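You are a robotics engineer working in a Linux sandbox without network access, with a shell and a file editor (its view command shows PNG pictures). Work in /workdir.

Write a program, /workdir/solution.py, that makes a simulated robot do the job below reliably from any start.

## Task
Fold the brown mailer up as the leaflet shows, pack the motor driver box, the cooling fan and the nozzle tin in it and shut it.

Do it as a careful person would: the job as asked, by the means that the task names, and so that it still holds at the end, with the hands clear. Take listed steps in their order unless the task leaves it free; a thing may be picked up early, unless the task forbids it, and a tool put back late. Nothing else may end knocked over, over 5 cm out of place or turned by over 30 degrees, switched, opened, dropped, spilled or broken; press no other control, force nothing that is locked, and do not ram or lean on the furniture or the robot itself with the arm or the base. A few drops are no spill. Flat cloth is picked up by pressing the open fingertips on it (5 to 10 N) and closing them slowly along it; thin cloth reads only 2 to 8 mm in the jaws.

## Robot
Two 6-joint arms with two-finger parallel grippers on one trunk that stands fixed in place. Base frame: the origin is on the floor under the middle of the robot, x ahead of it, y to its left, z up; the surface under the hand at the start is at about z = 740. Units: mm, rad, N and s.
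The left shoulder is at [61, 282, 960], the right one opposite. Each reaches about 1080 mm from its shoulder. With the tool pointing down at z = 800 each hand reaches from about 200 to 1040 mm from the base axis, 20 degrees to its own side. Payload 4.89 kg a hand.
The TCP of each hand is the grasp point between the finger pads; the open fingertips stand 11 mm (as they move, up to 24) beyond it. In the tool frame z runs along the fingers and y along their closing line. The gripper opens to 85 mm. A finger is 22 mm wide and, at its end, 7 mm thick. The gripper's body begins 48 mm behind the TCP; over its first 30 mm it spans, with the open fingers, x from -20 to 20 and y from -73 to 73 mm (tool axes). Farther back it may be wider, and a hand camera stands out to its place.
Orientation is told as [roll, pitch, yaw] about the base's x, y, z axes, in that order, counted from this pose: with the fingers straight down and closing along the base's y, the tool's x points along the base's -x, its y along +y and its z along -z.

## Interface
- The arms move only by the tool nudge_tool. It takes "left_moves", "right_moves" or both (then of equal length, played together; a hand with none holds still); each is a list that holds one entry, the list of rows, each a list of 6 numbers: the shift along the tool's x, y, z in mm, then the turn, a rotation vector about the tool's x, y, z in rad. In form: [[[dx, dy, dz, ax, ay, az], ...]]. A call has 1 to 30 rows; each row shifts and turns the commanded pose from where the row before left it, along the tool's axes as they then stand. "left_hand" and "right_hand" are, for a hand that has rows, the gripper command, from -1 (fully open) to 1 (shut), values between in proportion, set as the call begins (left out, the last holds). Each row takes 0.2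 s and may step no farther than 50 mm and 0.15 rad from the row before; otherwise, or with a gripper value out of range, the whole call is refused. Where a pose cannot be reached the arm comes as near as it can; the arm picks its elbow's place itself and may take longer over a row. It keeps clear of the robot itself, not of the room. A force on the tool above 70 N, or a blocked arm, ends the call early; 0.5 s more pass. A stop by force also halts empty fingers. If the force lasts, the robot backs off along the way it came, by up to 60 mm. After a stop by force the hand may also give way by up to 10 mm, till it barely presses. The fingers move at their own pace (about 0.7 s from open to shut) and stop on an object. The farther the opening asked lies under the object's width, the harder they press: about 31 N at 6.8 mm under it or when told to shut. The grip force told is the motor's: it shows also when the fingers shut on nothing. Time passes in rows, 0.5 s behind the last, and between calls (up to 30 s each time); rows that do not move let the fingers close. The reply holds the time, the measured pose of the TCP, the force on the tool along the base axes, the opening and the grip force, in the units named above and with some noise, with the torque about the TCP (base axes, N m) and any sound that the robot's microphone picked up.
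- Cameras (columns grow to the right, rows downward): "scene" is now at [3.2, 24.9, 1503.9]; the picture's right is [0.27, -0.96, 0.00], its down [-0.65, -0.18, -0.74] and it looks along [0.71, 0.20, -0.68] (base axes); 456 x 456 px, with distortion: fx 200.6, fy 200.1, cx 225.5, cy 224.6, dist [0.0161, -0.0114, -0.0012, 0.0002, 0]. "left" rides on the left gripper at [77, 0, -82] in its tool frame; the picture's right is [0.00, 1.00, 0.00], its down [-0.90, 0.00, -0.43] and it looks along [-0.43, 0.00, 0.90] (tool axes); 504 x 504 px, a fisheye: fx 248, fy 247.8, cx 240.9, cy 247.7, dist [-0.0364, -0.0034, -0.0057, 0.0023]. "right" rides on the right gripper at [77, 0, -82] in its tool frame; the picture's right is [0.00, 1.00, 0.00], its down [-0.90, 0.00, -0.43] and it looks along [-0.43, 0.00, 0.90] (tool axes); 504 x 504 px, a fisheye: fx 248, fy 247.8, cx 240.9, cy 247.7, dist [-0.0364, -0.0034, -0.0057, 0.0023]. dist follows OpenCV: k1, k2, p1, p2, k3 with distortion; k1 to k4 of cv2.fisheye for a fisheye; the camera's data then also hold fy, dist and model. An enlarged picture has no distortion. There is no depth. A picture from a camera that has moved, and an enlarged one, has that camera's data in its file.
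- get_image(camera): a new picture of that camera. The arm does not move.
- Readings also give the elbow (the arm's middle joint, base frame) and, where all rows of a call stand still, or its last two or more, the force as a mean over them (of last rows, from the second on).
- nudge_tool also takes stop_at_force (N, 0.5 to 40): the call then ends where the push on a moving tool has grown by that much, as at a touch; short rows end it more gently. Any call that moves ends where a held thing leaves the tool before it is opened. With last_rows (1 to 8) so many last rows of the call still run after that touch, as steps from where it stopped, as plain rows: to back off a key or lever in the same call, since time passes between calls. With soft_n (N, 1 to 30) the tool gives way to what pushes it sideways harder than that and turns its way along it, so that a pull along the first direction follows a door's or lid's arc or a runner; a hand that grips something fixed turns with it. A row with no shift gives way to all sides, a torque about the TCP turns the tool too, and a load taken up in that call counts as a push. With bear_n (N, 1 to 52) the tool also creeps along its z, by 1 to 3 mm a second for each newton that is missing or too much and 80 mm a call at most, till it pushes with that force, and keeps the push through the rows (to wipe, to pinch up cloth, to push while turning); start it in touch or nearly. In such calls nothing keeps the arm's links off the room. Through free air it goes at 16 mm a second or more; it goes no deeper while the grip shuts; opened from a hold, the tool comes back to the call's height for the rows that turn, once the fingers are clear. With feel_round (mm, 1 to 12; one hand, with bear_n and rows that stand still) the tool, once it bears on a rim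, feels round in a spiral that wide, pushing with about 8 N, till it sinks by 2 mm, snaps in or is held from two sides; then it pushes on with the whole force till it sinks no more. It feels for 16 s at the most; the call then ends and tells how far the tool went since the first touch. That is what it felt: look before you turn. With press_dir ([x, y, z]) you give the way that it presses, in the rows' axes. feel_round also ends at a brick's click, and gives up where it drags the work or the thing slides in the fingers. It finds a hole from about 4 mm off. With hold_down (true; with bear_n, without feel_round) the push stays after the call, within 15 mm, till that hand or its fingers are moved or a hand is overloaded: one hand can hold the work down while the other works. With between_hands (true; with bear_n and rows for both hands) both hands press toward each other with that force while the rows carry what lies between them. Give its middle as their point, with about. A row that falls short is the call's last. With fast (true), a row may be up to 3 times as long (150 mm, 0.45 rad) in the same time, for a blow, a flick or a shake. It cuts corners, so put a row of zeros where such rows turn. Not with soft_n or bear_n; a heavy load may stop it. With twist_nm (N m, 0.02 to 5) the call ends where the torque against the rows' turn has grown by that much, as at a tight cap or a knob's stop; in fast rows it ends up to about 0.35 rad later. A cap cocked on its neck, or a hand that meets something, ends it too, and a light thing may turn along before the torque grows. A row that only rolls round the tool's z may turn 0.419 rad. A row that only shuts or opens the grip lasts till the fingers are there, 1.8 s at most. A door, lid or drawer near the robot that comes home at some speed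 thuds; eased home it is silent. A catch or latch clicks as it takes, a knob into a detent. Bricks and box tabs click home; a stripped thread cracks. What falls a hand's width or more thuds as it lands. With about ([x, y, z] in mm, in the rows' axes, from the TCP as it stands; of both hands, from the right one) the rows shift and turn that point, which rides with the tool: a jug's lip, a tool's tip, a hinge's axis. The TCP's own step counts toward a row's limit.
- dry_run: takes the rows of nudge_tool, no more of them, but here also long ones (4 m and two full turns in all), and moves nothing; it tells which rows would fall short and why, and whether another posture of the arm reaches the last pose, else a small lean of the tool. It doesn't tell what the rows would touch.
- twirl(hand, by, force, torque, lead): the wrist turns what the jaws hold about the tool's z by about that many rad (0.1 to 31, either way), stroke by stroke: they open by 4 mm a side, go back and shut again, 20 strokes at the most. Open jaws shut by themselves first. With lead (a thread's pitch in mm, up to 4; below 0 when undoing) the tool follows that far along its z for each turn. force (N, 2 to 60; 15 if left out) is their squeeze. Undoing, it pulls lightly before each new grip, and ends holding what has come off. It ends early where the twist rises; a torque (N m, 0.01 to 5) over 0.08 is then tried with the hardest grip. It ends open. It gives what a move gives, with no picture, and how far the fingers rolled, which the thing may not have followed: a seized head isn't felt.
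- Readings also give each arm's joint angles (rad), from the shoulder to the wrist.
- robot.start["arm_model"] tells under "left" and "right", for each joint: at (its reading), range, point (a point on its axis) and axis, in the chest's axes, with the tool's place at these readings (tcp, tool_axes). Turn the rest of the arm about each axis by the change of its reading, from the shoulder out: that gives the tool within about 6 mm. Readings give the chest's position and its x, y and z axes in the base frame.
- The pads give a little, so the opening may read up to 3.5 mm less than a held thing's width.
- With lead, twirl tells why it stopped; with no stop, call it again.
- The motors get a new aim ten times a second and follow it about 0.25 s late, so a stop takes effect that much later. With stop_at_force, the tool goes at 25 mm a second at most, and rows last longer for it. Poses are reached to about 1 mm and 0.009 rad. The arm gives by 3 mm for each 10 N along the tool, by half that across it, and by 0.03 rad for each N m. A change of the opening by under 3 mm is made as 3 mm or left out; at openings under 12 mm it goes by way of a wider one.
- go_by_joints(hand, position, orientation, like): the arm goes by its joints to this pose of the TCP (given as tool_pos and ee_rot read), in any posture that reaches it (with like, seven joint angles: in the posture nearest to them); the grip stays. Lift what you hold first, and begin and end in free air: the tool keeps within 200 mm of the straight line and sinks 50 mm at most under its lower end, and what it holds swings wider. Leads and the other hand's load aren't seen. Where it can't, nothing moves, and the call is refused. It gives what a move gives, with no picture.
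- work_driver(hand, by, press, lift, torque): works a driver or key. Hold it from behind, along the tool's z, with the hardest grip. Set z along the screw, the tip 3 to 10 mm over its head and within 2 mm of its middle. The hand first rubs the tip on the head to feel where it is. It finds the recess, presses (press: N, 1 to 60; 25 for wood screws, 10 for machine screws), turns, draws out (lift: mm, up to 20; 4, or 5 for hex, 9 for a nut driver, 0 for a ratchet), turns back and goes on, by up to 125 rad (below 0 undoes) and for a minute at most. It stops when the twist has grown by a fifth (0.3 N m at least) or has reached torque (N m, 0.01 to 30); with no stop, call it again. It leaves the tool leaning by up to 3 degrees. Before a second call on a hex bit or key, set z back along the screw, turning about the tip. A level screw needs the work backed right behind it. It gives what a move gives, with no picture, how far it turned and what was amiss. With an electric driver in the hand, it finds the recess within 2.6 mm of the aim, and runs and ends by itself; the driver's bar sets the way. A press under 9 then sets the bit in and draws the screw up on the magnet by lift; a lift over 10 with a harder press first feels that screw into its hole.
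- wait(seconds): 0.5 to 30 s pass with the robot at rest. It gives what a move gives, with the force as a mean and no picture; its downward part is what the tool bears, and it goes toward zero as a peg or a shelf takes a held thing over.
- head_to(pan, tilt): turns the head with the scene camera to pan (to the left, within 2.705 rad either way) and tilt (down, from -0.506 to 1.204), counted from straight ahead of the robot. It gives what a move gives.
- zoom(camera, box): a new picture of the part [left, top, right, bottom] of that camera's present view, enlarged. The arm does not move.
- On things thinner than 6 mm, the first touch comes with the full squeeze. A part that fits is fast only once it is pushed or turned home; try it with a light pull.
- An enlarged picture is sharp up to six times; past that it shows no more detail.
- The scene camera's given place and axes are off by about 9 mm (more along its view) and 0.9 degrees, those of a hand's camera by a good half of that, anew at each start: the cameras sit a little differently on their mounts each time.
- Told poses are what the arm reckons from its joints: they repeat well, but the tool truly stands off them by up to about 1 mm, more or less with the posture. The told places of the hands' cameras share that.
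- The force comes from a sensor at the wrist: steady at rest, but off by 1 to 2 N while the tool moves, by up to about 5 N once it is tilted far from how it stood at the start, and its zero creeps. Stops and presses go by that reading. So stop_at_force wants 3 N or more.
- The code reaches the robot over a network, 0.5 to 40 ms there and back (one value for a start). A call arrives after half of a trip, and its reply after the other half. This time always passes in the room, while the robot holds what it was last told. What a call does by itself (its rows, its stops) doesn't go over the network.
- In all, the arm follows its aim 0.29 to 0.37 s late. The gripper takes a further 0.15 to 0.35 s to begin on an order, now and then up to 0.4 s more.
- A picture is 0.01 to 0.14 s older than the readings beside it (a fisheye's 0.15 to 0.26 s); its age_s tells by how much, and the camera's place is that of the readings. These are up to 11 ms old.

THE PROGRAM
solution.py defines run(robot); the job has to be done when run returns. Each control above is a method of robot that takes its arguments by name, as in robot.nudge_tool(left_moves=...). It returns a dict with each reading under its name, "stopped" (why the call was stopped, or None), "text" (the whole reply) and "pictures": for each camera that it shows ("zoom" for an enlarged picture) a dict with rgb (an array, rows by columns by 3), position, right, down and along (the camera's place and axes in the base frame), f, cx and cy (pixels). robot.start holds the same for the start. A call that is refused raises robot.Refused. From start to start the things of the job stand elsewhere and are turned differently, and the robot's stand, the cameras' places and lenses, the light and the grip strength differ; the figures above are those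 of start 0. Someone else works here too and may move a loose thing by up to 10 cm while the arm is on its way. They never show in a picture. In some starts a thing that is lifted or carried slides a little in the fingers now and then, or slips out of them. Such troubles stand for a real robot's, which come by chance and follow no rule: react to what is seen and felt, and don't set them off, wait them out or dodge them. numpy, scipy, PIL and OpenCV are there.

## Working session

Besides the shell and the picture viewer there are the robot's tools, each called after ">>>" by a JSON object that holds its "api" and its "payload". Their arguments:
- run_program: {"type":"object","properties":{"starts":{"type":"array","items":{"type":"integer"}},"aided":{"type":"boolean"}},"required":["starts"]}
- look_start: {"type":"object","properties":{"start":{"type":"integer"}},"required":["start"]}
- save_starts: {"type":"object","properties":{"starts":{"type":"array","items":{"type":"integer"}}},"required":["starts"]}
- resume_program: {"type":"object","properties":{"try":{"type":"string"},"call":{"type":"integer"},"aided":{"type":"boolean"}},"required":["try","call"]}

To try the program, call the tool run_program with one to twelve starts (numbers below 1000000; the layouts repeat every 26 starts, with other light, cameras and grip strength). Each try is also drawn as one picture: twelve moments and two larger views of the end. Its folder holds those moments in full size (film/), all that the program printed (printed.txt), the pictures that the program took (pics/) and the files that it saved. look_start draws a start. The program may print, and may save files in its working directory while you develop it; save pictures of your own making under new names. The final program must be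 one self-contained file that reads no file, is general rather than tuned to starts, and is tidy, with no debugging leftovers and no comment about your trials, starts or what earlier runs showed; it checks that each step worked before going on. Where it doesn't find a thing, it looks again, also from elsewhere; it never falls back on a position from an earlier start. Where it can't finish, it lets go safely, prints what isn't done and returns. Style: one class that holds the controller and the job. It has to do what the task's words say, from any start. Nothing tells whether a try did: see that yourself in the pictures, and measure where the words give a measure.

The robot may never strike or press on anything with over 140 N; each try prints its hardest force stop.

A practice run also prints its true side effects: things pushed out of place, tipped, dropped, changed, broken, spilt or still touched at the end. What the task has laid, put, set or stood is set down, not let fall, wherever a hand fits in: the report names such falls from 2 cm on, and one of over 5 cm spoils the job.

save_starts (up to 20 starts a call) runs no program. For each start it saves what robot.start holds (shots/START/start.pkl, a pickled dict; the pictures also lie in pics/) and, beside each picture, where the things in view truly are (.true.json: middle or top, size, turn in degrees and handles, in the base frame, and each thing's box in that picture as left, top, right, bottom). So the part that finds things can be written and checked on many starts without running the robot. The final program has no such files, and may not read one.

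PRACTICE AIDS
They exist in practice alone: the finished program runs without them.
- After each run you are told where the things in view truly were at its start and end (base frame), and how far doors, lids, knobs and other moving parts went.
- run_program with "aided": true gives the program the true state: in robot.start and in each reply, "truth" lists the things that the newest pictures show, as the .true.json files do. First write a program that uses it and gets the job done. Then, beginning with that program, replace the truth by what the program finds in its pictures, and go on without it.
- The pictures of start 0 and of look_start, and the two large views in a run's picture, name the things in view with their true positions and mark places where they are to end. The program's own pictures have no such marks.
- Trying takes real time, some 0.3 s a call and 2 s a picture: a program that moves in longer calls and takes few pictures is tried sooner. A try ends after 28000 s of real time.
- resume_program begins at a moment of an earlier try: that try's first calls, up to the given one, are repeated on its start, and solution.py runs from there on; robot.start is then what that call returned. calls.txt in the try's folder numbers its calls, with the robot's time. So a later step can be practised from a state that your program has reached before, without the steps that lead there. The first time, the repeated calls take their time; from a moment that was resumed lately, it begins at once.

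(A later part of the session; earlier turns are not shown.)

```bash
cd /workdir && sed -n 1,420p solution.py
```

```text
"""Folds a roll-end mailer from its flat blank, packs three items in it and shuts it.

Places on the mailer are given in its own frame: u runs to the right along the front wall, v toward the lid and z up from
the table. A side is 1 for right and -1 for left; paths are written for the right hand and mirrored for the left one.
Lengths are in mm, angles in degrees and forces in N. Creases spring back, so each is bent well past where it is to stay.
"""
import contextlib
import math
import re

import cv2
import numpy as np
from scipy.optimize import least_squares
from scipy.spatial.transform import Rotation

TABLE = 740.0  # height of its top
TABLE_WIDTH = 1200
WRIST = 242  # from the TCP back to the wrist's joints
HALF = 1.4  # half the card's thickness
GIVE = 0.3  # how far the arm gives for each newton
TRIES = 4
RIDGE = (85, 18, 71)  # a place on the top of a rolled side
UP = np.array([0.0, 0, 1])
DOWN = np.diag([-1.0, 1.0, -1.0])
UPRIGHT = np.array([[0.0, -1, 0], [-1, 0, 0], [0, 0, -1]])
HAND = {1: "right", -1: "left"}
SHOULDER = {1: np.array([60.0, -420]), -1: np.array([60.0, 420])}
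DRIVER, FAN, TIN = "motor driver box", "cooling fan", "nozzle tin"
ITEMS = {DRIVER: (82, 50, 17), FAN: (50, 50, 16), TIN: (45, 45, 16)}
SLOTS = {DRIVER: (-40, 3.5), FAN: (22, 27), TIN: (19, -23)}  # where each lies on the tray's floor


def vec(*values):
    return np.array(values, float)


def sin(degrees):
    return math.sin(math.radians(degrees))


def cos(degrees):
    return math.cos(math.radians(degrees))


def bearing(way):
    return math.degrees(math.atan2(way[1], way[0]))


def wrapped(degrees, period=360):
    return (degrees + period / 2) % period - period / 2


def turn(axis, degrees):
    axis = np.asarray(axis, float)
    return Rotation.from_rotvec(axis / np.linalg.norm(axis) * math.radians(degrees)).as_matrix()


def spin(degrees):
    return turn((0, 0, 1), degrees)


def attitude(roll=0.0, lean=0.0, toward=0.0):
    """Tool axes in the mailer's frame: rolled about the vertical, then the wrist leant toward an azimuth."""
    return turn((-sin(toward), cos(toward), 0), lean) @ spin(roll) @ UPRIGHT


def tip_reach(opening):
    """How far the fingertips stand beyond the TCP."""
    return math.sqrt(57.0 ** 2 - (opening / 2 - 6.3) ** 2) - 32.95


def standoff(att, normal):
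    """How far the middle of the shut fingertips is from a plane that they touch."""
    x, y, z = att.T @ -normal
    pad = 6 * abs(x) + 5 * math.hypot(x, z) - 5 * z + 6.5 * abs(y)
    return max(pad, 7.5 * abs(x) + 13 * abs(y) - 7 * z)


def within_reach(side, spot, least, most):
    """The spot, moved in line with the shoulder so that its distance from it lies between these limits."""
    way = spot[:2] - SHOULDER[side]
    distance = np.linalg.norm(way)
    return vec(*(SHOULDER[side] + way * np.clip(distance, least, most) / distance), spot[2])


# ---- The blank


def mirrored(points):
    return [(-u, v) for u, v in reversed(points)]


def symmetric(half):
    return list(half) + mirrored(half)


def make_panels():
    """name: (parent, point on the crease, crease axis, outline), all on the flat blank."""
    notch = [(11 * sin(a), -125.5 + 11 * cos(a)) for a in (15, 45, 70, 90)]
    corner = [(54 + 18 * cos(a), 279 + 18 * sin(a)) for a in (0, 22, 45, 68, 90)]
    panels = {
        "base": (None, (0, 0), (1, 0, 0), symmetric([(88.3, -56.5), (88.3, 56.5)])),
        "front": ("base", (0, -56.5), (-1, 0, 0), symmetric(notch + [(85, -125.5), (85, -56.5)])),
        "back": ("base", (0, 56.5), (1, 0, 0), symmetric([(85, 56.5), (85, 125.7)])),
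        "lid": ("back", (0, 125.7), (1, 0, 0), symmetric([(77.2, 125.7), (77.2, 235.1)])),
        "tuck": ("lid", (0, 235.1), (1, 0, 0), symmetric([(72, 235.1)] + corner)),
    }
    ear = [(85, 59.3), (134, 59.3), (137.3, 62.5), (137.3, 108), (113, 122), (85, 123.5)]
    wing = [(77.2, 128.5), (87, 130), (100, 136), (115, 148), (127, 161), (137, 175), (137, 208), (77.2, 228)]
    right = {
        "front_ear": ("front", 85, [(u, -v) for u, v in reversed(ear)]),
        "back_ear": ("back", 85, ear),
        "wing": ("lid", 77.2, wing),
        "outer": ("base", 88.3, [(88.3, -58), (157.4, -58), (157.4, 58), (88.3, 58)]),
        "top": ("outer", 157.4, [(157.4, -54), (164.1, -54), (164.1, 54), (157.4, 54)]),
        "inner": ("top", 164.1, [(164.1, -54), (230.5, -50.5), (230.5, 50.5), (164.1, 54)]),
    }
    for side, hand in HAND.items():
        for name, (parent, u, outline) in right.items():
            parent = f"{hand}_{parent}" if parent in right else parent
            outline = outline if side > 0 else mirrored(outline)
            panels[f"{hand}_{name}"] = (parent, (side * u, 0), (0, -side, 0), outline)
    return panels


PANELS = make_panels()


def fold(angles):
    """Rotation and shift of each panel from the flat blank, for these crease angles."""
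    placed = {}
    for name, (parent, point, axis, _) in PANELS.items():
        if parent is None:
            placed[name] = (np.eye(3), np.zeros(3))
            continue
        rot, shift = placed[parent]
        pivot, bend = vec(*point, HALF), turn(axis, angles.get(name, 0.0))
        placed[name] = (rot @ bend, shift + rot @ (pivot - bend @ pivot))
    return placed


def on_panel(name, angles, u, v, z=HALF):
    """Where a point of the flat blank lies at these crease angles, and how its panel is turned."""
    rot, shift = fold(angles)[name]
    return rot @ vec(u, v, z) + shift, rot


def against(name, angles, u, v, att, gap=0.0):
    """Place and attitude of shut fingertips that touch the outside of a panel."""
    point, rot = on_panel(name, angles, u, v, 0)
    return point - rot[:, 2] * (standoff(att, -rot[:, 2]) + gap), att


# ---- Pictures of the mailer and the table


def pixels(view, points, mount):
    """Where base-frame points show in a picture, given the correction of the camera's mount."""
    frame = view["frame"]
    rays = (points - view["position"]) @ frame
    rays = rays @ Rotation.from_rotvec(np.radians(mount[3:])).as_matrix() + mount[:3]
    x, y, z = np.moveaxis(rays @ frame.T @ np.array([view["right"], view["down"], view["along"]]).T, -1, 0)
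    k = view.get("dist")
    if view.get("model") == "fisheye":
        radius = np.hypot(x, y) + 1e-9
        angle = np.arctan2(radius, z)
        angle = np.where(angle < 1.25, angle * np.polyval([*k[::-1], 1], angle ** 2), angle)
        x, y = x * angle / radius, y * angle / radius
    else:
        x, y = x / np.maximum(z, 1), y / np.maximum(z, 1)
        if k is not None:
            square = np.minimum(x * x + y * y, 3)
            gain = 1 + k[0] * square + k[1] * square ** 2 + k[4] * square ** 3
            x, y = (x * gain + 2 * k[2] * x * y + k[3] * (square + 2 * x * x),
                    y * gain + 2 * k[3] * x * y + k[2] * (square + 2 * y * y))
    return np.clip(np.stack([view["f"] * x + view["cx"], view.get("fy", view["f"]) * y + view["cy"]], -1), -3000, 3000)


def sample(image, places):
    places = places.astype(np.float32)
    return cv2.remap(image, places[..., 0], places[..., 1], cv2.INTER_LINEAR)


def colours(rgb):
    """Warmth of each pixel, and which pixels look like card and which like the table."""
    red, green, blue = np.moveaxis(rgb.astype(np.float32), -1, 0)
    total = red + green + blue + 20
    warmth = (1.3 * red + 0.7 * green - 2 * blue) / total
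    card = (warmth > np.interp(red, (215, 250), (0.12, 0.03))) & (green - blue > 0.3 * (red - blue)) & (green < 1.04 * red)
    table = (warmth < -0.055) & (total > 65)
    return warmth, card, table


def make_rims():
    """Points along the panels' outlines: the panel's number, both faces, and a neighbour that gives the direction."""
    numbers, points = [], []
    for number, (name, (_, _, _, outline)) in enumerate(PANELS.items()):
        for a, b in zip(np.array(outline), np.roll(outline, -1, 0)):
            length = np.linalg.norm(b - a)
            for along in np.linspace(5, length - 5, int(length / 7)) if length > 14 else ():
                u, v = a + (b - a) * along / length
                if "inner" not in name or abs(u) < 230 or not 15 < abs(v) < 45:
                    numbers.append(number)
                    points.append([(u, v, 0), (u, v, 2 * HALF), (*((u, v) + (b - a) / length), 0)])
    return np.array(numbers), np.array(points)


RIMS = make_rims()


def lifted_to(outline, height):
    return np.c_[outline, np.full(len(outline), height)]


def in_base(pose, points):
    """Base-frame places of points in the frame of a mailer at this pose (x, y, yaw)."""
    return points @ spin(pose[2]).T + (pose[0], pose[1], TABLE)


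def silhouette(view, mount, pose, angles):
    """Mask of the pixels that the mailer covers."""
    mask = np.zeros(view["rgb"].shape[:2], np.uint8)
    for name, (rot, shift) in fold(angles).items():
        outline = np.array(PANELS[name][3])
        outline = np.linspace(outline, np.roll(outline, -1, 0), 4, endpoint=False, axis=1).reshape(-1, 2)
        faces = np.array([lifted_to(outline, z) for z in (0, HALF, 2 * HALF)])
        for face in pixels(view, in_base(pose, faces @ rot.T + shift), mount):
            cv2.fillPoly(mask, [np.int32(face * 8)], 1, shift=3)
    return mask


def find_edges(view, mount, pose, angles, reach):
    """Outline points that stand against the table: panel, flat place, normal in the picture and place seen."""
    panel, rims = RIMS
    rots, shifts = map(np.array, zip(*fold(angles).values()))
    placed = np.einsum("nij,nkj->nki", rots[panel], rims) + shifts[panel, None]
    under, over, ahead = np.moveaxis(pixels(view, in_base(pose, placed), mount), 1, 0)
    scale = np.linalg.norm(ahead - under, axis=1) + 1e-6
    normal = (ahead - under)[:, ::-1] * (1, -1) / scale[:, None]
    normal = np.concatenate([normal, -normal])
    panel, rims, under, over, scale = (np.concatenate([a, a]) for a in (panel, rims, under, over, scale))
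    upper = ((over - under) * normal).sum(1) > 0
    points, seen = np.where(upper[:, None], rims[:, 1], rims[:, 0]), np.where(upper[:, None], over, under)
    mask = silhouette(view, mount, pose, angles)
    free = ~sample(mask, seen[:, None] + normal[:, None] * vec(2.5, 4, 6)[:, None]).any(1) & (scale > 0.25)
    offsets = np.arange(-reach - 3, reach + 3.1, 0.5)
    line = seen[:, None] + normal[:, None] * offsets[:, None]
    across = normal[:, None, ::-1] * (1, -1)
    warmth, card, table = colours(sum(sample(view["rgb"], line + k * across) for k in (-1.5, 0, 1.5)) / 3)
    drop = warmth[:, 2:-10] + warmth[:, 4:-8] - warmth[:, 8:-4] - warmth[:, 10:-2]
    best = np.argmax(drop * (card[:, :-12] & table[:, 12:]), 1)
    rows, middle = np.arange(len(best)), np.clip(best, 1, drop.shape[1] - 2)
    before, peak, after = (drop[rows, middle + k] for k in (-1, 0, 1))
    good = (best == middle) & (peak >= before) & (peak > after) & (peak > 0.1) & free
    offset = offsets[middle + 6] + 0.25 * (before - after) / np.minimum(before - 2 * peak + after, -1e-6)
    return panel[good], points[good], normal[good], (seen + normal * offset[:, None])[good]


def solve(views, edges, mounts, pose, angles, free=(), adjust=(), slack=1.0):
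    """Fits the mailer's pose, the free crease angles and the mounts to adjust to outline points in the pictures."""
    def unpack(x):
        mount = dict(zip(adjust, x[3 + len(free):].reshape(-1, 6)))
        return x[:3], {**angles, **dict(zip(free, x[3:]))}, {**mounts, **mount}

    def misses(x):
        now, bent, mount = unpack(x)
        rots, shifts = map(np.array, zip(*fold(bent).values()))
        gaps = []
        for view, (panel, points, normal, seen) in zip(views, edges):
            points = np.einsum("nij,nj->ni", rots[panel], points) + shifts[panel]
            gaps.append(((pixels(view, in_base(now, points), mount[view["camera"]]) - seen) * normal).sum(1))
        return np.concatenate(gaps + [(x - prior) / spread])
    prior = np.r_[pose, [angles.get(name, 0.0) for name in free], np.zeros(6 * len(adjust))]
    spread = np.r_[8 * slack, 8 * slack, 3 * slack, np.full(len(free), 4 * slack), np.tile([8, 8, 8, 1, 1, 1], len(adjust))]
    x = np.concatenate([prior[:3 + len(free)]] + [mounts[name] for name in adjust])
    room = np.r_[np.full(3, np.inf), np.full(len(free), 3 + 4 * slack), np.full(6 * len(adjust), np.inf)]
    x = least_squares(misses, x, bounds=(x - room, x + room), loss="cauchy", f_scale=slack, x_scale=spread, max_nfev=30).x
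    return (*unpack(x), int((np.abs(misses(x)[:-len(x)]) < 1.2).sum()))


def fit(views, mounts, pose, angles, free=(), adjust=(), reaches=(8, 4, 3)):
    """Seeks the outline and fits to it, ever more narrowly: pose, angles, mounts and the count of points that agree."""
    for reach in reaches:
        edges = [find_edges(view, mounts[view["camera"]], pose, angles, reach) for view in views]
        pose, angles, mounts, count = solve(views, edges, mounts, pose, angles, free, adjust, reach / 4)
    return pose, angles, mounts, count


def grid(centre, half, step, height=0.0):
    """Points of a level square above the table: rows along x, columns along y."""
    axis = np.arange(-half, half + step / 2, step)
    x, y = np.meshgrid(centre[0] + axis, centre[1] + axis, indexing="ij")
    return np.dstack([x, y, np.full_like(x, TABLE + height)])


def stencil(outlines, half, step):
    """Mask, on a grid about the origin, of what these outlines cover."""
    mask = np.zeros((2 * round(half / step) + 1,) * 2, np.uint8)
    for outline in outlines:
        cv2.fillPoly(mask, [np.int32((np.array(outline)[:, 1::-1] / step + len(mask) // 2) * 8 + 0.5)], 1, shift=3)
    return mask


def grown(mask, cells):
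    return cv2.dilate(mask.astype(np.uint8), cv2.getStructuringElement(cv2.MORPH_ELLIPSE, (2 * cells + 1,) * 2))


def cast(points, eye, height=0.0):
    """Where points seem to lie on a level plane, seen from the eye."""
    return eye + (points - eye) * ((eye[2] - TABLE - height) / (eye[2] - points[..., 2:]))


def search_mailer(view, mount, angles, centre, half, yaws):
    """Coarse pose of the mailer: where its outline covers most card and has most table round it."""
    step = 5.0
    points = grid(centre, half + 420, step)
    _, card, table = colours(sample(view["rgb"], pixels(view, points, mount)))
    evidence = card.astype(np.float32) - table
    corners = [lifted_to(PANELS[name][3], HALF) @ rot.T + shift for name, (rot, shift) in fold(angles).items()]
    best = (-np.inf, None)
    for yaw in yaws:
        shape = stencil([cast(in_base((*centre[:2], yaw), c), view["position"]) - (*centre[:2], 0) for c in corners], 420, step)
        pattern = 2.0 * shape - grown(shape, 6)
        scores = cv2.matchTemplate(evidence, pattern.astype(np.float32), cv2.TM_CCORR) / np.abs(pattern).sum()
        row, column = np.unravel_index(np.argmax(scores), scores.shape)
        if scores[row, column] > best[0]:
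            best = (scores[row, column], vec(*points[row + 84, column + 84, :2], yaw))
    return best


def bare_table(views, mounts, points, mailer):
    """Which points of the table's plane show in some picture in the colour that the table has round the mailer."""
    bare = np.zeros(points.shape[:2], np.uint8)
    near = np.linalg.norm(points - mailer, axis=2) < 330
    for view in views:
        warmth, _, table = colours(sample(view["rgb"], pixels(view, points, mounts[view["camera"]])))
        if (table & near).any():
            table &= warmth < 0.55 * np.median(warmth[table & near])
        bare |= cv2.morphologyEx(table.astype(np.uint8), cv2.MORPH_OPEN, np.ones((3, 3)))
    return bare


def table_frame(places, mailer):
    """The table's heading, its front edge along that heading and its right end across it, from places on it."""
    def rises(values, bounds):
        below = [np.searchsorted(np.sort(values), bounds + offset) for offset in (-20, 0, 20)]
        return below[0] - 2 * below[1] + below[2]

    def front(heading):
        edges = mailer @ spin(heading)[:, 0] - np.arange(50, 450, 2.5)
        return max(zip(rises(places @ spin(heading)[:, 0], edges), edges))
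    heading = max(np.arange(-70, 70.1, 1), key=lambda heading: front(heading)[0])
    depth, across, _ = (places @ spin(heading)).T
    edge = front(heading)[1]
    ends = mailer @ spin(heading)[:, 1] - np.arange(150, TABLE_WIDTH - 150, 2.5)
    strip = across[(depth > edge) & (depth < edge + 300)]
    return heading, edge, ends[np.argmax(rises(strip, ends) - rises(strip, ends + TABLE_WIDTH))]


# ---- Pictures of the items


def disc(radius):
    return np.array([(radius * cos(a), radius * sin(a), 0) for a in range(0, 360, 15)])


def oblong(left, right, near, far):
    return np.array([(left, near, 0), (right, near, 0), (right, far, 0), (left, far, 0)], float)


# Turn after which an item looks the same, then its outline and markings, each with redness and warmth beside the table's.
LOOKS = {
    DRIVER: (360, [(oblong(-41, 41, -25, 25), (-0.5, -0.7)), (oblong(-38, 38, -22, 4), (0.6, 0.6)),
                   (oblong(-35, 35, 11, 18), (0.2, 0))]),
    FAN: (90, [(oblong(-25, 25, -25, 25), (-1.0, 0.4)), (disc(10.5), (1.0, 0.6))]),
    TIN: (1, [(disc(22.5), (0.9, 2.2))]),
}
# How well an item has to match to count as lying in the tray.
SURE = {DRIVER: 0.6, FAN: 0.68, TIN: 0.72}
CARD_WARMTH = 1.35
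MARGIN = 64


def from_above(view, mount, points, step):
    """The picture laid out on a level grid."""
    places = pixels(view, points, mount)
    blur = 0.4 * step * view["f"] / np.linalg.norm(points.mean((0, 1)) - view["position"])
    return sample(cv2.GaussianBlur(view["rgb"], (0, 0), blur), places), places


def stamp(name, yaw, eye, middle, step):
    """What an item with its top at this place covers, seen from the eye, and how it looks there."""
    (outline, looks), *marks = LOOKS[name][1]
    rim = outline @ spin(yaw).T + middle
    seen = np.concatenate([cast(rim - (0, 0, drop), eye, middle[2] - TABLE) for drop in (0, 12)]) - middle
    shape = stencil([cv2.convexHull(seen[:, :2].astype(np.float32))[:, 0]], MARGIN, step)
    pattern = shape[..., None] * vec(*looks)
    for mark, looks in marks:
        pattern[stencil([mark @ spin(yaw).T], MARGIN, step) > 0] = looks
    return shape, pattern


def weighed(image, weights):
    return cv2.matchTemplate(image.astype(np.float32), weights.astype(np.float32), cv2.TM_CCORR)


def peak(scores, points, yaw):
    row, column = np.unravel_index(np.argmax(scores), scores.shape)
    inset = (len(points) - len(scores)) // 2
    return float(scores[row, column]), points[row + inset, column + inset, :2], yaw


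def search_item(name, view, mount, mailer, centre, half, step):
    """Best match of an item's looks on the table near a place, with the mailer masked out: score, middle and heading."""
    middle = vec(*centre[:2], TABLE + ITEMS[name][2])
    points = grid(centre, half + MARGIN, step, ITEMS[name][2])
    rgb, places = from_above(view, mount, points, step)
    warmth, _, table = colours(rgb)
    own = grown((sample(mailer, places) > 0) & (warmth > 0.025) & (warmth < 0.45), math.ceil(3 / step)) > 0
    bare = table & ~own
```

>>> {"api": "run_program", "payload": {"starts": [272,273,274,275,276,277,278,279,280,281,282,283]}}

```text
start 272: the program ran to its end; ended at 856 s after 598 calls; force stops 1, the hardest at 70 N; side effects: none; picture: runs/057_start272/film.png
truly, at the start (base frame, mm): brown mailer middle [754.0, -52.0, 741.0], turned -104.0 degrees; motor driver box middle [905.0, 215.0, 748.0], turned -139.0 degrees; brown mailer inside top [758.0, -53.0, 743.0], turned -104.0 degrees; cooling fan middle [868.0, -295.0, 748.0], turned -101.0 degrees; nozzle tin middle [631.0, -209.0, 748.0], turned -23.0 degrees; brown mailer right inner wall middle [707.0, -245.0, 741.0], turned to 0.0 degrees (shut 90.0, open 0.0); brown mailer right wall top middle [716.0, -209.0, 741.0], turned to 0.0 degrees (shut 90.0, open 0.0); brown mailer right outer wall middle [725.0, -172.0, 741.0], turned to -0.0 degrees (shut 90.0, open 0.0); brown mailer right front ear middle [641.0, -138.0, 741.0], turned to -0.0 degrees (shut 90.0, open 0.0); brown mailer right back ear middle [815.0, -181.0, 741.0], turned to 0.0 degrees (shut 90.0, open 0.0); brown mailer left front ear middle [693.0, 76.0, 741.0], turned to -0.0 degrees (shut 90.0, open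 0.0); brown mailer front wall middle [666.0, -31.0, 741.0], turned to 0.0 degrees (shut 90.0, open 0.0); brown mailer left wall top middle [792.0, 104.0, 741.0], turned to 0.0 degrees (shut 90.0, open 0.0); brown mailer left outer wall middle [783.0, 67.0, 741.0], turned to -0.0 degrees (shut 90.0, open 0.0); brown mailer left inner wall middle [801.0, 140.0, 741.0], turned to 0.0 degrees (shut 90.0, open 0.0); brown mailer right lid wing middle [905.0, -195.0, 741.0], turned to 0.0 degrees (shut 90.0, open 0.0)
truly, at the end (base frame, mm): brown mailer middle [704.0, 4.0, 741.0], turned -100.0 degrees; brown mailer right wall top middle [689.0, -80.0, 810.0], turned to 93.4 degrees (shut 90.0, open 0.0); brown mailer left wall top middle [719.0, 88.0, 810.0], turned to 93.2 degrees (shut 90.0, open 0.0); brown mailer right outer wall middle [688.0, -83.0, 776.0], turned to 89.6 degrees (shut 90.0, open 0.0); brown mailer right front ear middle [658.0, -75.0, 775.0], turned to 89.5 degrees (shut 90.0, open 0.0); brown mailer right lid wing middle [692.0, -70.0, 783.0], turned to 94.8 degrees (shut 90.0, open 0.0); brown mailer right inner wall middle [690.0, -76.0, 776.0], turned to 86.0 degrees (shut 90.0, open 0.0); brown mailer left outer wall middle [719.0, 91.0, 776.0], turned to 89.6 degrees (shut 90.0, open 0.0); brown mailer left lid wing middle [719.0, 77.0, 783.0], turned to 94.4 degrees (shut 90.0, open 0.0); brown mailer left inner wall middle [718.0, 84.0, 776.0], turned to 86.2 degrees (shut 90.0, open 0.0); brown mailer lid middle [704.0, 4.0, 808.0], turned to 91.5 degrees (shut 90.0, open 0.0); brown mailer front wall middle [648.0, 14.0, 776.0], turned to 89.3 degrees (shut 90.0, open 0.0); brown mailer tuck flap middle [651.0, 13.0, 775.0], turned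 to 88.1 degrees (shut 90.0, open 0.0)
truly, parts that move: brown mailer right inner wall turns from 90 (shut) to 0 (open) degrees: 0 at the start, 0 to 134.1 on the way, 86 at the end; brown mailer right wall top turns from 90 (shut) to 0 (open) degrees: 0 at the start, -0.3 to 94.7 on the way, 93.4 at the end; brown mailer right outer wall turns from 90 (shut) to 0 (open) degrees: -0 at the start, -0 to 90.4 on the way, 89.6 at the end; brown mailer right front ear turns from 90 (shut) to 0 (open) degrees: -0 at the start, -78.8 to 171.6 on the way, 89.5 at the end; brown mailer right back ear turns from 90 (shut) to 0 (open) degrees: 0 at the start, -73.3 to 167.8 on the way, 89.5 at the end; brown mailer left front ear turns from 90 (shut) to 0 (open) degrees: -0 at the start, -78.8 to 172 on the way, 89.5 at the end; brown mailer front wall turns from 90 (shut) to 0 (open) degrees: 0 at the start, 0 to 161.9 on the way, 89.3 at the end; brown mailer left wall top turns from 90 (shut) to 0 (open) degrees: 0 at the start, -1.2 to 98.1 on the way, 93.2 at the end
Trying again, because stopped in row 11 (left hand): the force on the tool passed its limit at 70 N (the readings are from after the stop); the commanded pose is now the measured one.
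The mailer is folded, packed and shut.

start 273: the program ran to its end; ended at 810 s after 567 calls; force stops 0; side effects: none; picture: runs/057_start273/film.png
truly, at the start (base frame, mm): brown mailer middle [582.0, 508.0, 741.0], turned -56.0 degrees; motor driver box middle [333.0, 689.0, 748.0], turned -7.0 degrees; brown mailer inside top [585.0, 510.0, 743.0], turned -56.0 degrees; cooling fan middle [798.0, 209.0, 748.0], turned -82.0 degrees; nozzle tin middle [639.0, 251.0, 748.0], turned -65.0 degrees; brown mailer left wall top middle [491.0, 641.0, 741.0], turned to 0.0 degrees (shut 90.0, open 0.0); brown mailer left inner wall middle [470.0, 672.0, 741.0], turned to 0.0 degrees (shut 90.0, open 0.0); brown mailer left outer wall middle [513.0, 610.0, 741.0], turned to -0.0 degrees (shut 90.0, open 0.0); brown mailer left front ear middle [446.0, 548.0, 741.0], turned to -0.0 degrees (shut 90.0, open 0.0); brown mailer left back ear middle [594.0, 649.0, 741.0], turned to 0.0 degrees (shut 90.0, open 0.0); brown mailer front wall middle [507.0, 457.0, 741.0], turned to 0.0 degrees (shut 90.0, open 0.0); brown mailer back wall middle [657.0, 559.0, 741.0], turned to -0.0 degrees (shut 90.0, open 0.0); brown mailer left lid wing middle [673.0, 694.0, 741.0], turned to 0.0 degrees (shut 90.0, open 0.0); brown mailer lid middle [731.0, 610.0, 741.0], turned to -0.0 degrees (shut 90.0, open 0.0); brown mailer right front ear middle [570.0, 366.0, 741.0], turned to -0.0 degrees (shut 90.0, open 0.0); brown mailer right outer wall middle [651.0, 406.0, 741.0], turned to -0.0 degrees (shut 90.0, open 0.0)
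truly, at the end (base frame, mm): brown mailer middle [596.0, 339.0, 741.0], turned -78.0 degrees; brown mailer left wall top middle [578.0, 422.0, 810.0], turned to 93.4 degrees (shut 90.0, open 0.0); brown mailer left outer wall middle [577.0, 425.0, 776.0], turned to 89.6 degrees (shut 90.0, open 0.0); brown mailer left lid wing middle [582.0, 412.0, 783.0], turned to 94.5 degrees (shut 90.0, open 0.0); brown mailer right wall top middle [614.0, 255.0, 810.0], turned to 93.1 degrees (shut 90.0, open 0.0); brown mailer left inner wall middle [579.0, 418.0, 776.0], turned to 86.0 degrees (shut 90.0, open 0.0); brown mailer right outer wall middle [615.0, 252.0, 776.0], turned to 89.6 degrees (shut 90.0, open 0.0); brown mailer right lid wing middle [614.0, 265.0, 783.0], turned to 93.4 degrees (shut 90.0, open 0.0); brown mailer right inner wall middle [614.0, 259.0, 776.0], turned to 86.3 degrees (shut 90.0, open 0.0); brown mailer lid middle [597.0, 339.0, 808.0], turned to 91.5 degrees (shut 90.0, open 0.0); brown mailer right front ear middle [583.0, 249.0, 775.0], turned to 89.5 degrees (shut 90.0, open 0.0); brown mailer back wall middle [651.0, 351.0, 776.0], turned to 90.9 degrees (shut 90.0, open 0.0); brown mailer front wall middle [541.0, 326.0, 776.0], turned to 89.3 degrees (shut 90.0, open 0.0); brown mailer tuck flap middle [544.0, 327.0, 775.0], turned to 88.1 degrees (shut 90.0, open 0.0); leaflet middle [883.0, 767.0, 873.0], turned -45.0 degrees
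truly, parts that move: brown mailer left wall top turns from 90 (shut) to 0 (open) degrees: 0 at the start, -1.2 to 95.1 on the way, 93.4 at the end; brown mailer left inner wall turns from 90 (shut) to 0 (open) degrees: 0 at the start, 0 to 136.2 on the way, 86 at the end; brown mailer left outer wall turns from 90 (shut) to 0 (open) degrees: -0 at the start, -0 to 90.5 on the way, 89.6 at the end; brown mailer left front ear turns from 90 (shut) to 0 (open) degrees: -0 at the start, -78.9 to 172 on the way, 89.5 at the end; brown mailer left back ear turns from 90 (shut) to 0 (open) degrees: 0 at the start, -72.7 to 169.4 on the way, 89.5 at the end; brown mailer front wall turns from 90 (shut) to 0 (open) degrees: 0 at the start, 0 to 161.9 on the way, 89.3 at the end; brown mailer back wall turns from 90 (shut) to 0 (open) degrees: -0 at the start, -0.1 to 161 on the way, 90.9 at the end; brown mailer left lid wing turns from 90 (shut) to 0 (open) degrees: 0 at the start, 0 to 172 on the way, 94.5 at the end
The mailer is folded, packed and shut.

start 274: the program ran to its end; ended at 787 s after 554 calls; force stops 0; side effects: none; picture: runs/057_start274/film.png
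truly, at the start (base frame, mm): brown mailer middle [724.0, 23.0, 741.0], turned -99.0 degrees; motor driver box middle [842.0, 328.0, 748.0], turned -51.0 degrees; brown mailer inside top [728.0, 22.0, 743.0], turned -99.0 degrees; cooling fan middle [792.0, -296.0, 748.0], turned 149.0 degrees; nozzle tin middle [840.0, -210.0, 748.0], turned 164.0 degrees; brown mailer right inner wall middle [692.0, -173.0, 741.0], turned to 0.0 degrees (shut 90.0, open 0.0); brown mailer right wall top middle [698.0, -136.0, 741.0], turned to 0.0 degrees (shut 90.0, open 0.0); brown mailer left front ear middle [654.0, 146.0, 741.0], turned to -0.0 degrees (shut 90.0, open 0.0); brown mailer right front ear middle [618.0, -71.0, 741.0], turned to -0.0 degrees (shut 90.0, open 0.0); brown mailer right outer wall middle [704.0, -99.0, 741.0], turned to -0.0 degrees (shut 90.0, open 0.0); brown mailer left wall top middle [751.0, 181.0, 741.0], turned to 0.0 degrees (shut 90.0, open 0.0); brown mailer left outer wall middle [745.0, 144.0, 741.0], turned to -0.0 degrees (shut 90.0, open 0.0); brown mailer front wall middle [635.0, 37.0, 741.0], turned to -0.0 degrees (shut 90.0, open 0.0); brown mailer left inner wall middle [757.0, 218.0, 741.0], turned to 0.0 degrees (shut 90.0, open 0.0); brown mailer right back ear middle [795.0, -101.0, 741.0], turned to 0.0 degrees (shut 90.0, open 0.0); brown mailer left back ear middle [831.0, 116.0, 741.0], turned to 0.0 degrees (shut 90.0, open 0.0)
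truly, at the end (base frame, mm): brown mailer middle [711.0, -8.0, 741.0], turned -99.0 degrees; brown mailer right wall top middle [699.0, -93.0, 810.0], turned to 93.4 degrees (shut 90.0, open 0.0); brown mailer left wall top middle [724.0, 76.0, 810.0], turned to 92.7 degrees (shut 90.0, open 0.0); brown mailer right outer wall middle [698.0, -96.0, 776.0], turned to 89.6 degrees (shut 90.0, open 0.0); brown mailer right front ear middle [667.0, -88.0, 775.0], turned to 89.5 degrees (shut 90.0, open 0.0); brown mailer right lid wing middle [702.0, -83.0, 783.0], turned to 94.7 degrees (shut 90.0, open 0.0); brown mailer left outer wall middle [725.0, 79.0, 776.0], turned to 89.6 degrees (shut 90.0, open 0.0); brown mailer right inner wall middle [699.0, -89.0, 776.0], turned to 86.0 degrees (shut 90.0, open 0.0); brown mailer left lid wing middle [724.0, 66.0, 783.0], turned to 94.3 degrees (shut 90.0, open 0.0); brown mailer left inner wall middle [723.0, 72.0, 776.0], turned to 86.7 degrees (shut 90.0, open 0.0); brown mailer lid middle [712.0, -8.0, 808.0], turned to 91.5 degrees (shut 90.0, open 0.0); brown mailer front wall middle [655.0, 0.0, 776.0], turned to 89.3 degrees (shut 90.0, open 0.0); brown mailer tuck flap middle [658.0, 0.0, 775.0], turned to 88.1 degrees (shut 90.0, open 0.0)
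truly, parts that move: brown mailer right inner wall turns from 90 (shut) to 0 (open) degrees: 0 at the start, -0.1 to 133.7 on the way, 86 at the end; brown mailer right wall top turns from 90 (shut) to 0 (open) degrees: 0 at the start, -1.1 to 95 on the way, 93.4 at the end; brown mailer left front ear turns from 90 (shut) to 0 (open) degrees: -0 at the start, -78.9 to 172 on the way, 89.5 at the end; brown mailer right front ear turns from 90 (shut) to 0 (open) degrees: -0 at the start, -78.9 to 168.2 on the way, 89.5 at the end; brown mailer right outer wall turns from 90 (shut) to 0 (open) degrees: -0 at the start, -0 to 90.4 on the way, 89.6 at the end; brown mailer left wall top turns from 90 (shut) to 0 (open) degrees: 0 at the start, -1.3 to 94.1 on the way, 92.7 at the end; brown mailer left outer wall turns from 90 (shut) to 0 (open) degrees: -0 at the start, -0 to 90.4 on the way, 89.6 at the end; brown mailer front wall turns from 90 (shut) to 0 (open) degrees: -0 at the start, -0 to 162 on the way, 89.3 at the end
The mailer is folded, packed and shut.

start 275: the program ran to its end; ended at 820 s after 578 calls; force stops 0; side effects: none; picture: runs/057_start275/film.png
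truly, at the start (base frame, mm): brown mailer middle [759.0, 183.0, 741.0], turned -60.0 degrees; motor driver box middle [756.0, 425.0, 748.0], turned 94.0 degrees; brown mailer inside top [762.0, 185.0, 743.0], turned -60.0 degrees; cooling fan middle [877.0, -85.0, 748.0], turned 88.0 degrees; nozzle tin middle [832.0, -195.0, 748.0], turned -116.0 degrees; brown mailer left inner wall middle [659.0, 354.0, 741.0], turned to 0.0 degrees (shut 90.0, open 0.0); brown mailer left front ear middle [626.0, 233.0, 741.0], turned to -0.0 degrees (shut 90.0, open 0.0); brown mailer left wall top middle [678.0, 322.0, 741.0], turned to 0.0 degrees (shut 90.0, open 0.0); brown mailer left outer wall middle [697.0, 289.0, 741.0], turned to -0.0 degrees (shut 90.0, open 0.0); brown mailer front wall middle [680.0, 137.0, 741.0], turned to 0.0 degrees (shut 90.0, open 0.0); brown mailer left back ear middle [781.0, 323.0, 741.0], turned to 0.0 degrees (shut 90.0, open 0.0); brown mailer right front ear middle [737.0, 43.0, 741.0], turned to -0.0 degrees (shut 90.0, open 0.0); brown mailer back wall middle [837.0, 229.0, 741.0], turned to -0.0 degrees (shut 90.0, open 0.0); brown mailer left lid wing middle [863.0, 362.0, 741.0], turned to 0.0 degrees (shut 90.0, open 0.0); brown mailer right wall top middle [840.0, 44.0, 741.0], turned to 0.0 degrees (shut 90.0, open 0.0); brown mailer right outer wall middle [821.0, 77.0, 741.0], turned to -0.0 degrees (shut 90.0, open 0.0)
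truly, at the end (base frame, mm): brown mailer middle [710.0, 87.0, 741.0], turned -98.0 degrees; brown mailer right wall top middle [698.0, 2.0, 810.0], turned to 93.5 degrees (shut 90.0, open 0.0); brown mailer left wall top middle [721.0, 171.0, 810.0], turned to 93.3 degrees (shut 90.0, open 0.0); brown mailer right outer wall middle [698.0, -1.0, 776.0], turned to 89.6 degrees (shut 90.0, open 0.0); brown mailer right front ear middle [667.0, 7.0, 775.0], turned to 89.5 degrees (shut 90.0, open 0.0); brown mailer left outer wall middle [721.0, 174.0, 776.0], turned to 89.6 degrees (shut 90.0, open 0.0); brown mailer right lid wing middle [701.0, 12.0, 783.0], turned to 94.2 degrees (shut 90.0, open 0.0); brown mailer right inner wall middle [699.0, 6.0, 776.0], turned to 85.9 degrees (shut 90.0, open 0.0); brown mailer left lid wing middle [721.0, 161.0, 783.0], turned to 93.9 degrees (shut 90.0, open 0.0); brown mailer left inner wall middle [721.0, 167.0, 776.0], turned to 86.1 degrees (shut 90.0, open 0.0); brown mailer lid middle [710.0, 87.0, 808.0], turned to 91.5 degrees (shut 90.0, open 0.0); brown mailer front wall middle [653.0, 94.0, 776.0], turned to 89.3 degrees (shut 90.0, open 0.0); brown mailer tuck flap middle [656.0, 94.0, 775.0], turned to 88.1 degrees (shut 90.0, open 0.0)
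truly, parts that move: brown mailer left inner wall turns from 90 (shut) to 0 (open) degrees: 0 at the start, -0.1 to 134.6 on the way, 86.1 at the end; brown mailer left front ear turns from 90 (shut) to 0 (open) degrees: -0 at the start, -78.8 to 172 on the way, 89.5 at the end; brown mailer left wall top turns from 90 (shut) to 0 (open) degrees: 0 at the start, -1.2 to 94.7 on the way, 93.3 at the end; brown mailer left outer wall turns from 90 (shut) to 0 (open) degrees: -0 at the start, -0 to 90.4 on the way, 89.6 at the end; brown mailer front wall turns from 90 (shut) to 0 (open) degrees: 0 at the start, 0 to 161.9 on the way, 89.3 at the end; brown mailer left back ear turns from 90 (shut) to 0 (open) degrees: 0 at the start, -77.9 to 169.7 on the way, 89.5 at the end; brown mailer right front ear turns from 90 (shut) to 0 (open) degrees: -0 at the start, -78.8 to 172 on the way, 89.5 at the end; brown mailer back wall turns from 90 (shut) to 0 (open) degrees: -0 at the start, -0 to 161.2 on the way, 90.9 at the end
The mailer is folded, packed and shut.

start 276: the program ran to its end; ended at 782 s after 552 calls; force stops 0; side effects: none; picture: runs/057_start276/film.png
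truly, at the start (base frame, mm): brown mailer middle [818.0, -38.0, 741.0], turned 20.0 degrees; motor driver box middle [736.0, 377.0, 748.0], turned -46.0 degrees; brown mailer inside top [817.0, -34.0, 743.0], turned 20.0 degrees; cooling fan middle [806.0, -303.0, 748.0], turned -136.0 degrees; nozzle tin middle [712.0, -386.0, 748.0], turned -64.0 degrees; brown mailer tuck flap middle [727.0, 212.0, 741.0], turned to -0.0 degrees (shut 90.0, open 0.0); brown mailer left inner wall middle [632.0, -106.0, 741.0], turned to -0.0 degrees (shut 90.0, open 0.0); brown mailer lid middle [757.0, 132.0, 741.0], turned to -0.0 degrees (shut 90.0, open 0.0); brown mailer left front ear middle [745.0, -160.0, 741.0], turned to -0.0 degrees (shut 90.0, open 0.0); brown mailer left lid wing middle [660.0, 96.0, 741.0], turned to 0.0 degrees (shut 90.0, open 0.0); brown mailer left wall top middle [667.0, -93.0, 741.0], turned to -0.0 degrees (shut 90.0, open 0.0); brown mailer left outer wall middle [702.0, -80.0, 741.0], turned to -0.0 degrees (shut 90.0, open 0.0); brown mailer right lid wing middle [853.0, 166.0, 741.0], turned to 0.0 degrees (shut 90.0, open 0.0); brown mailer back wall middle [787.0, 48.0, 741.0], turned to -0.0 degrees (shut 90.0, open 0.0); brown mailer left back ear middle [684.0, 9.0, 741.0], turned to 0.0 degrees (shut 90.0, open 0.0); brown mailer right back ear middle [891.0, 84.0, 741.0], turned to 0.0 degrees (shut 90.0, open 0.0)
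truly, at the end (base frame, mm): brown mailer middle [706.0, -6.0, 741.0], turned -97.0 degrees; brown mailer right wall top middle [696.0, -90.0, 810.0], turned to 93.6 degrees (shut 90.0, open 0.0); brown mailer left wall top middle [716.0, 79.0, 810.0], turned to 92.7 degrees (shut 90.0, open 0.0); brown mailer right outer wall middle [695.0, -94.0, 776.0], turned to 89.6 degrees (shut 90.0, open 0.0); brown mailer right front ear middle [664.0, -86.0, 775.0], turned to 89.5 degrees (shut 90.0, open 0.0); brown mailer left outer wall middle [717.0, 82.0, 776.0], turned to 89.6 degrees (shut 90.0, open 0.0); brown mailer right lid wing middle [699.0, -81.0, 783.0], turned to 94.1 degrees (shut 90.0, open 0.0); brown mailer right inner wall middle [696.0, -87.0, 776.0], turned to 85.8 degrees (shut 90.0, open 0.0); brown mailer left lid wing middle [717.0, 69.0, 783.0], turned to 94.0 degrees (shut 90.0, open 0.0); brown mailer left inner wall middle [716.0, 75.0, 776.0], turned to 86.7 degrees (shut 90.0, open 0.0); brown mailer lid middle [707.0, -6.0, 808.0], turned to 91.5 degrees (shut 90.0, open 0.0); brown mailer front wall middle [650.0, 1.0, 776.0], turned to 89.3 degrees (shut 90.0, open 0.0); brown mailer tuck flap middle [653.0, 1.0, 775.0], turned to 88.1 degrees (shut 90.0, open 0.0)
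truly, parts that move: brown mailer tuck flap turns from 90 (shut) to 0 (open) degrees: -0 at the start, -0 to 110.6 on the way, 88.1 at the end; brown mailer left inner wall turns from 90 (shut) to 0 (open) degrees: -0 at the start, -0 to 135.4 on the way, 86.7 at the end; brown mailer lid turns from 90 (shut) to 0 (open) degrees: -0 at the start, -69.7 to 91.5 on the way, 91.5 at the end; brown mailer left front ear turns from 90 (shut) to 0 (open) degrees: -0 at the start, -78.8 to 172 on the way, 89.5 at the end; brown mailer left lid wing turns from 90 (shut) to 0 (open) degrees: 0 at the start, 0 to 172 on the way, 94 at the end; brown mailer left wall top turns from 90 (shut) to 0 (open) degrees: -0 at the start, -1.3 to 94.2 on the way, 92.7 at the end; brown mailer left outer wall turns from 90 (shut) to 0 (open) degrees: -0 at the start, -0.1 to 90.5 on the way, 89.6 at the end; brown mailer right lid wing turns from 90 (shut) to 0 (open) degrees: 0 at the start, 0 to 172 on the way, 94.1 at the end
The mailer is folded, packed and shut.

start 277: the program ran to its end; ended at 749 s after 522 calls; force stops 0; side effects: none; picture: runs/057_start277/film.png
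truly, at the start (base frame, mm): brown mailer middle [743.0, 5.0, 741.0], turned -71.0 degrees; motor driver box middle [710.0, 353.0, 748.0], turned 71.0 degrees; brown mailer inside top [746.0, 6.0, 743.0], turned -71.0 degrees; cooling fan middle [829.0, -298.0, 748.0], turned 100.0 degrees; nozzle tin middle [749.0, -373.0, 748.0], turned -106.0 degrees; brown mailer left inner wall middle [679.0, 192.0, 741.0], turned to 0.0 degrees (shut 90.0, open 0.0); brown mailer left wall top middle [691.0, 157.0, 741.0], turned to 0.0 degrees (shut 90.0, open 0.0); brown mailer left outer wall middle [703.0, 121.0, 741.0], turned to -0.0 degrees (shut 90.0, open 0.0); brown mailer left back ear middle [792.0, 138.0, 741.0], turned to 0.0 degrees (shut 90.0, open 0.0); brown mailer left front ear middle [622.0, 80.0, 741.0], turned to -0.0 degrees (shut 90.0, open 0.0); brown mailer left lid wing middle [881.0, 160.0, 741.0], turned to 0.0 degrees (shut 90.0, open 0.0); brown mailer back wall middle [829.0, 34.0, 741.0], turned to -0.0 degrees (shut 90.0, open 0.0); brown mailer front wall middle [657.0, -24.0, 741.0], turned to 0.0 degrees (shut 90.0, open 0.0); brown mailer lid middle [914.0, 62.0, 741.0], turned to -0.0 degrees (shut 90.0, open 0.0); brown mailer right front ear middle [693.0, -128.0, 741.0], turned to -0.0 degrees (shut 90.0, open 0.0); brown mailer right inner wall middle [806.0, -183.0, 741.0], turned to 0.0 degrees (shut 90.0, open 0.0)
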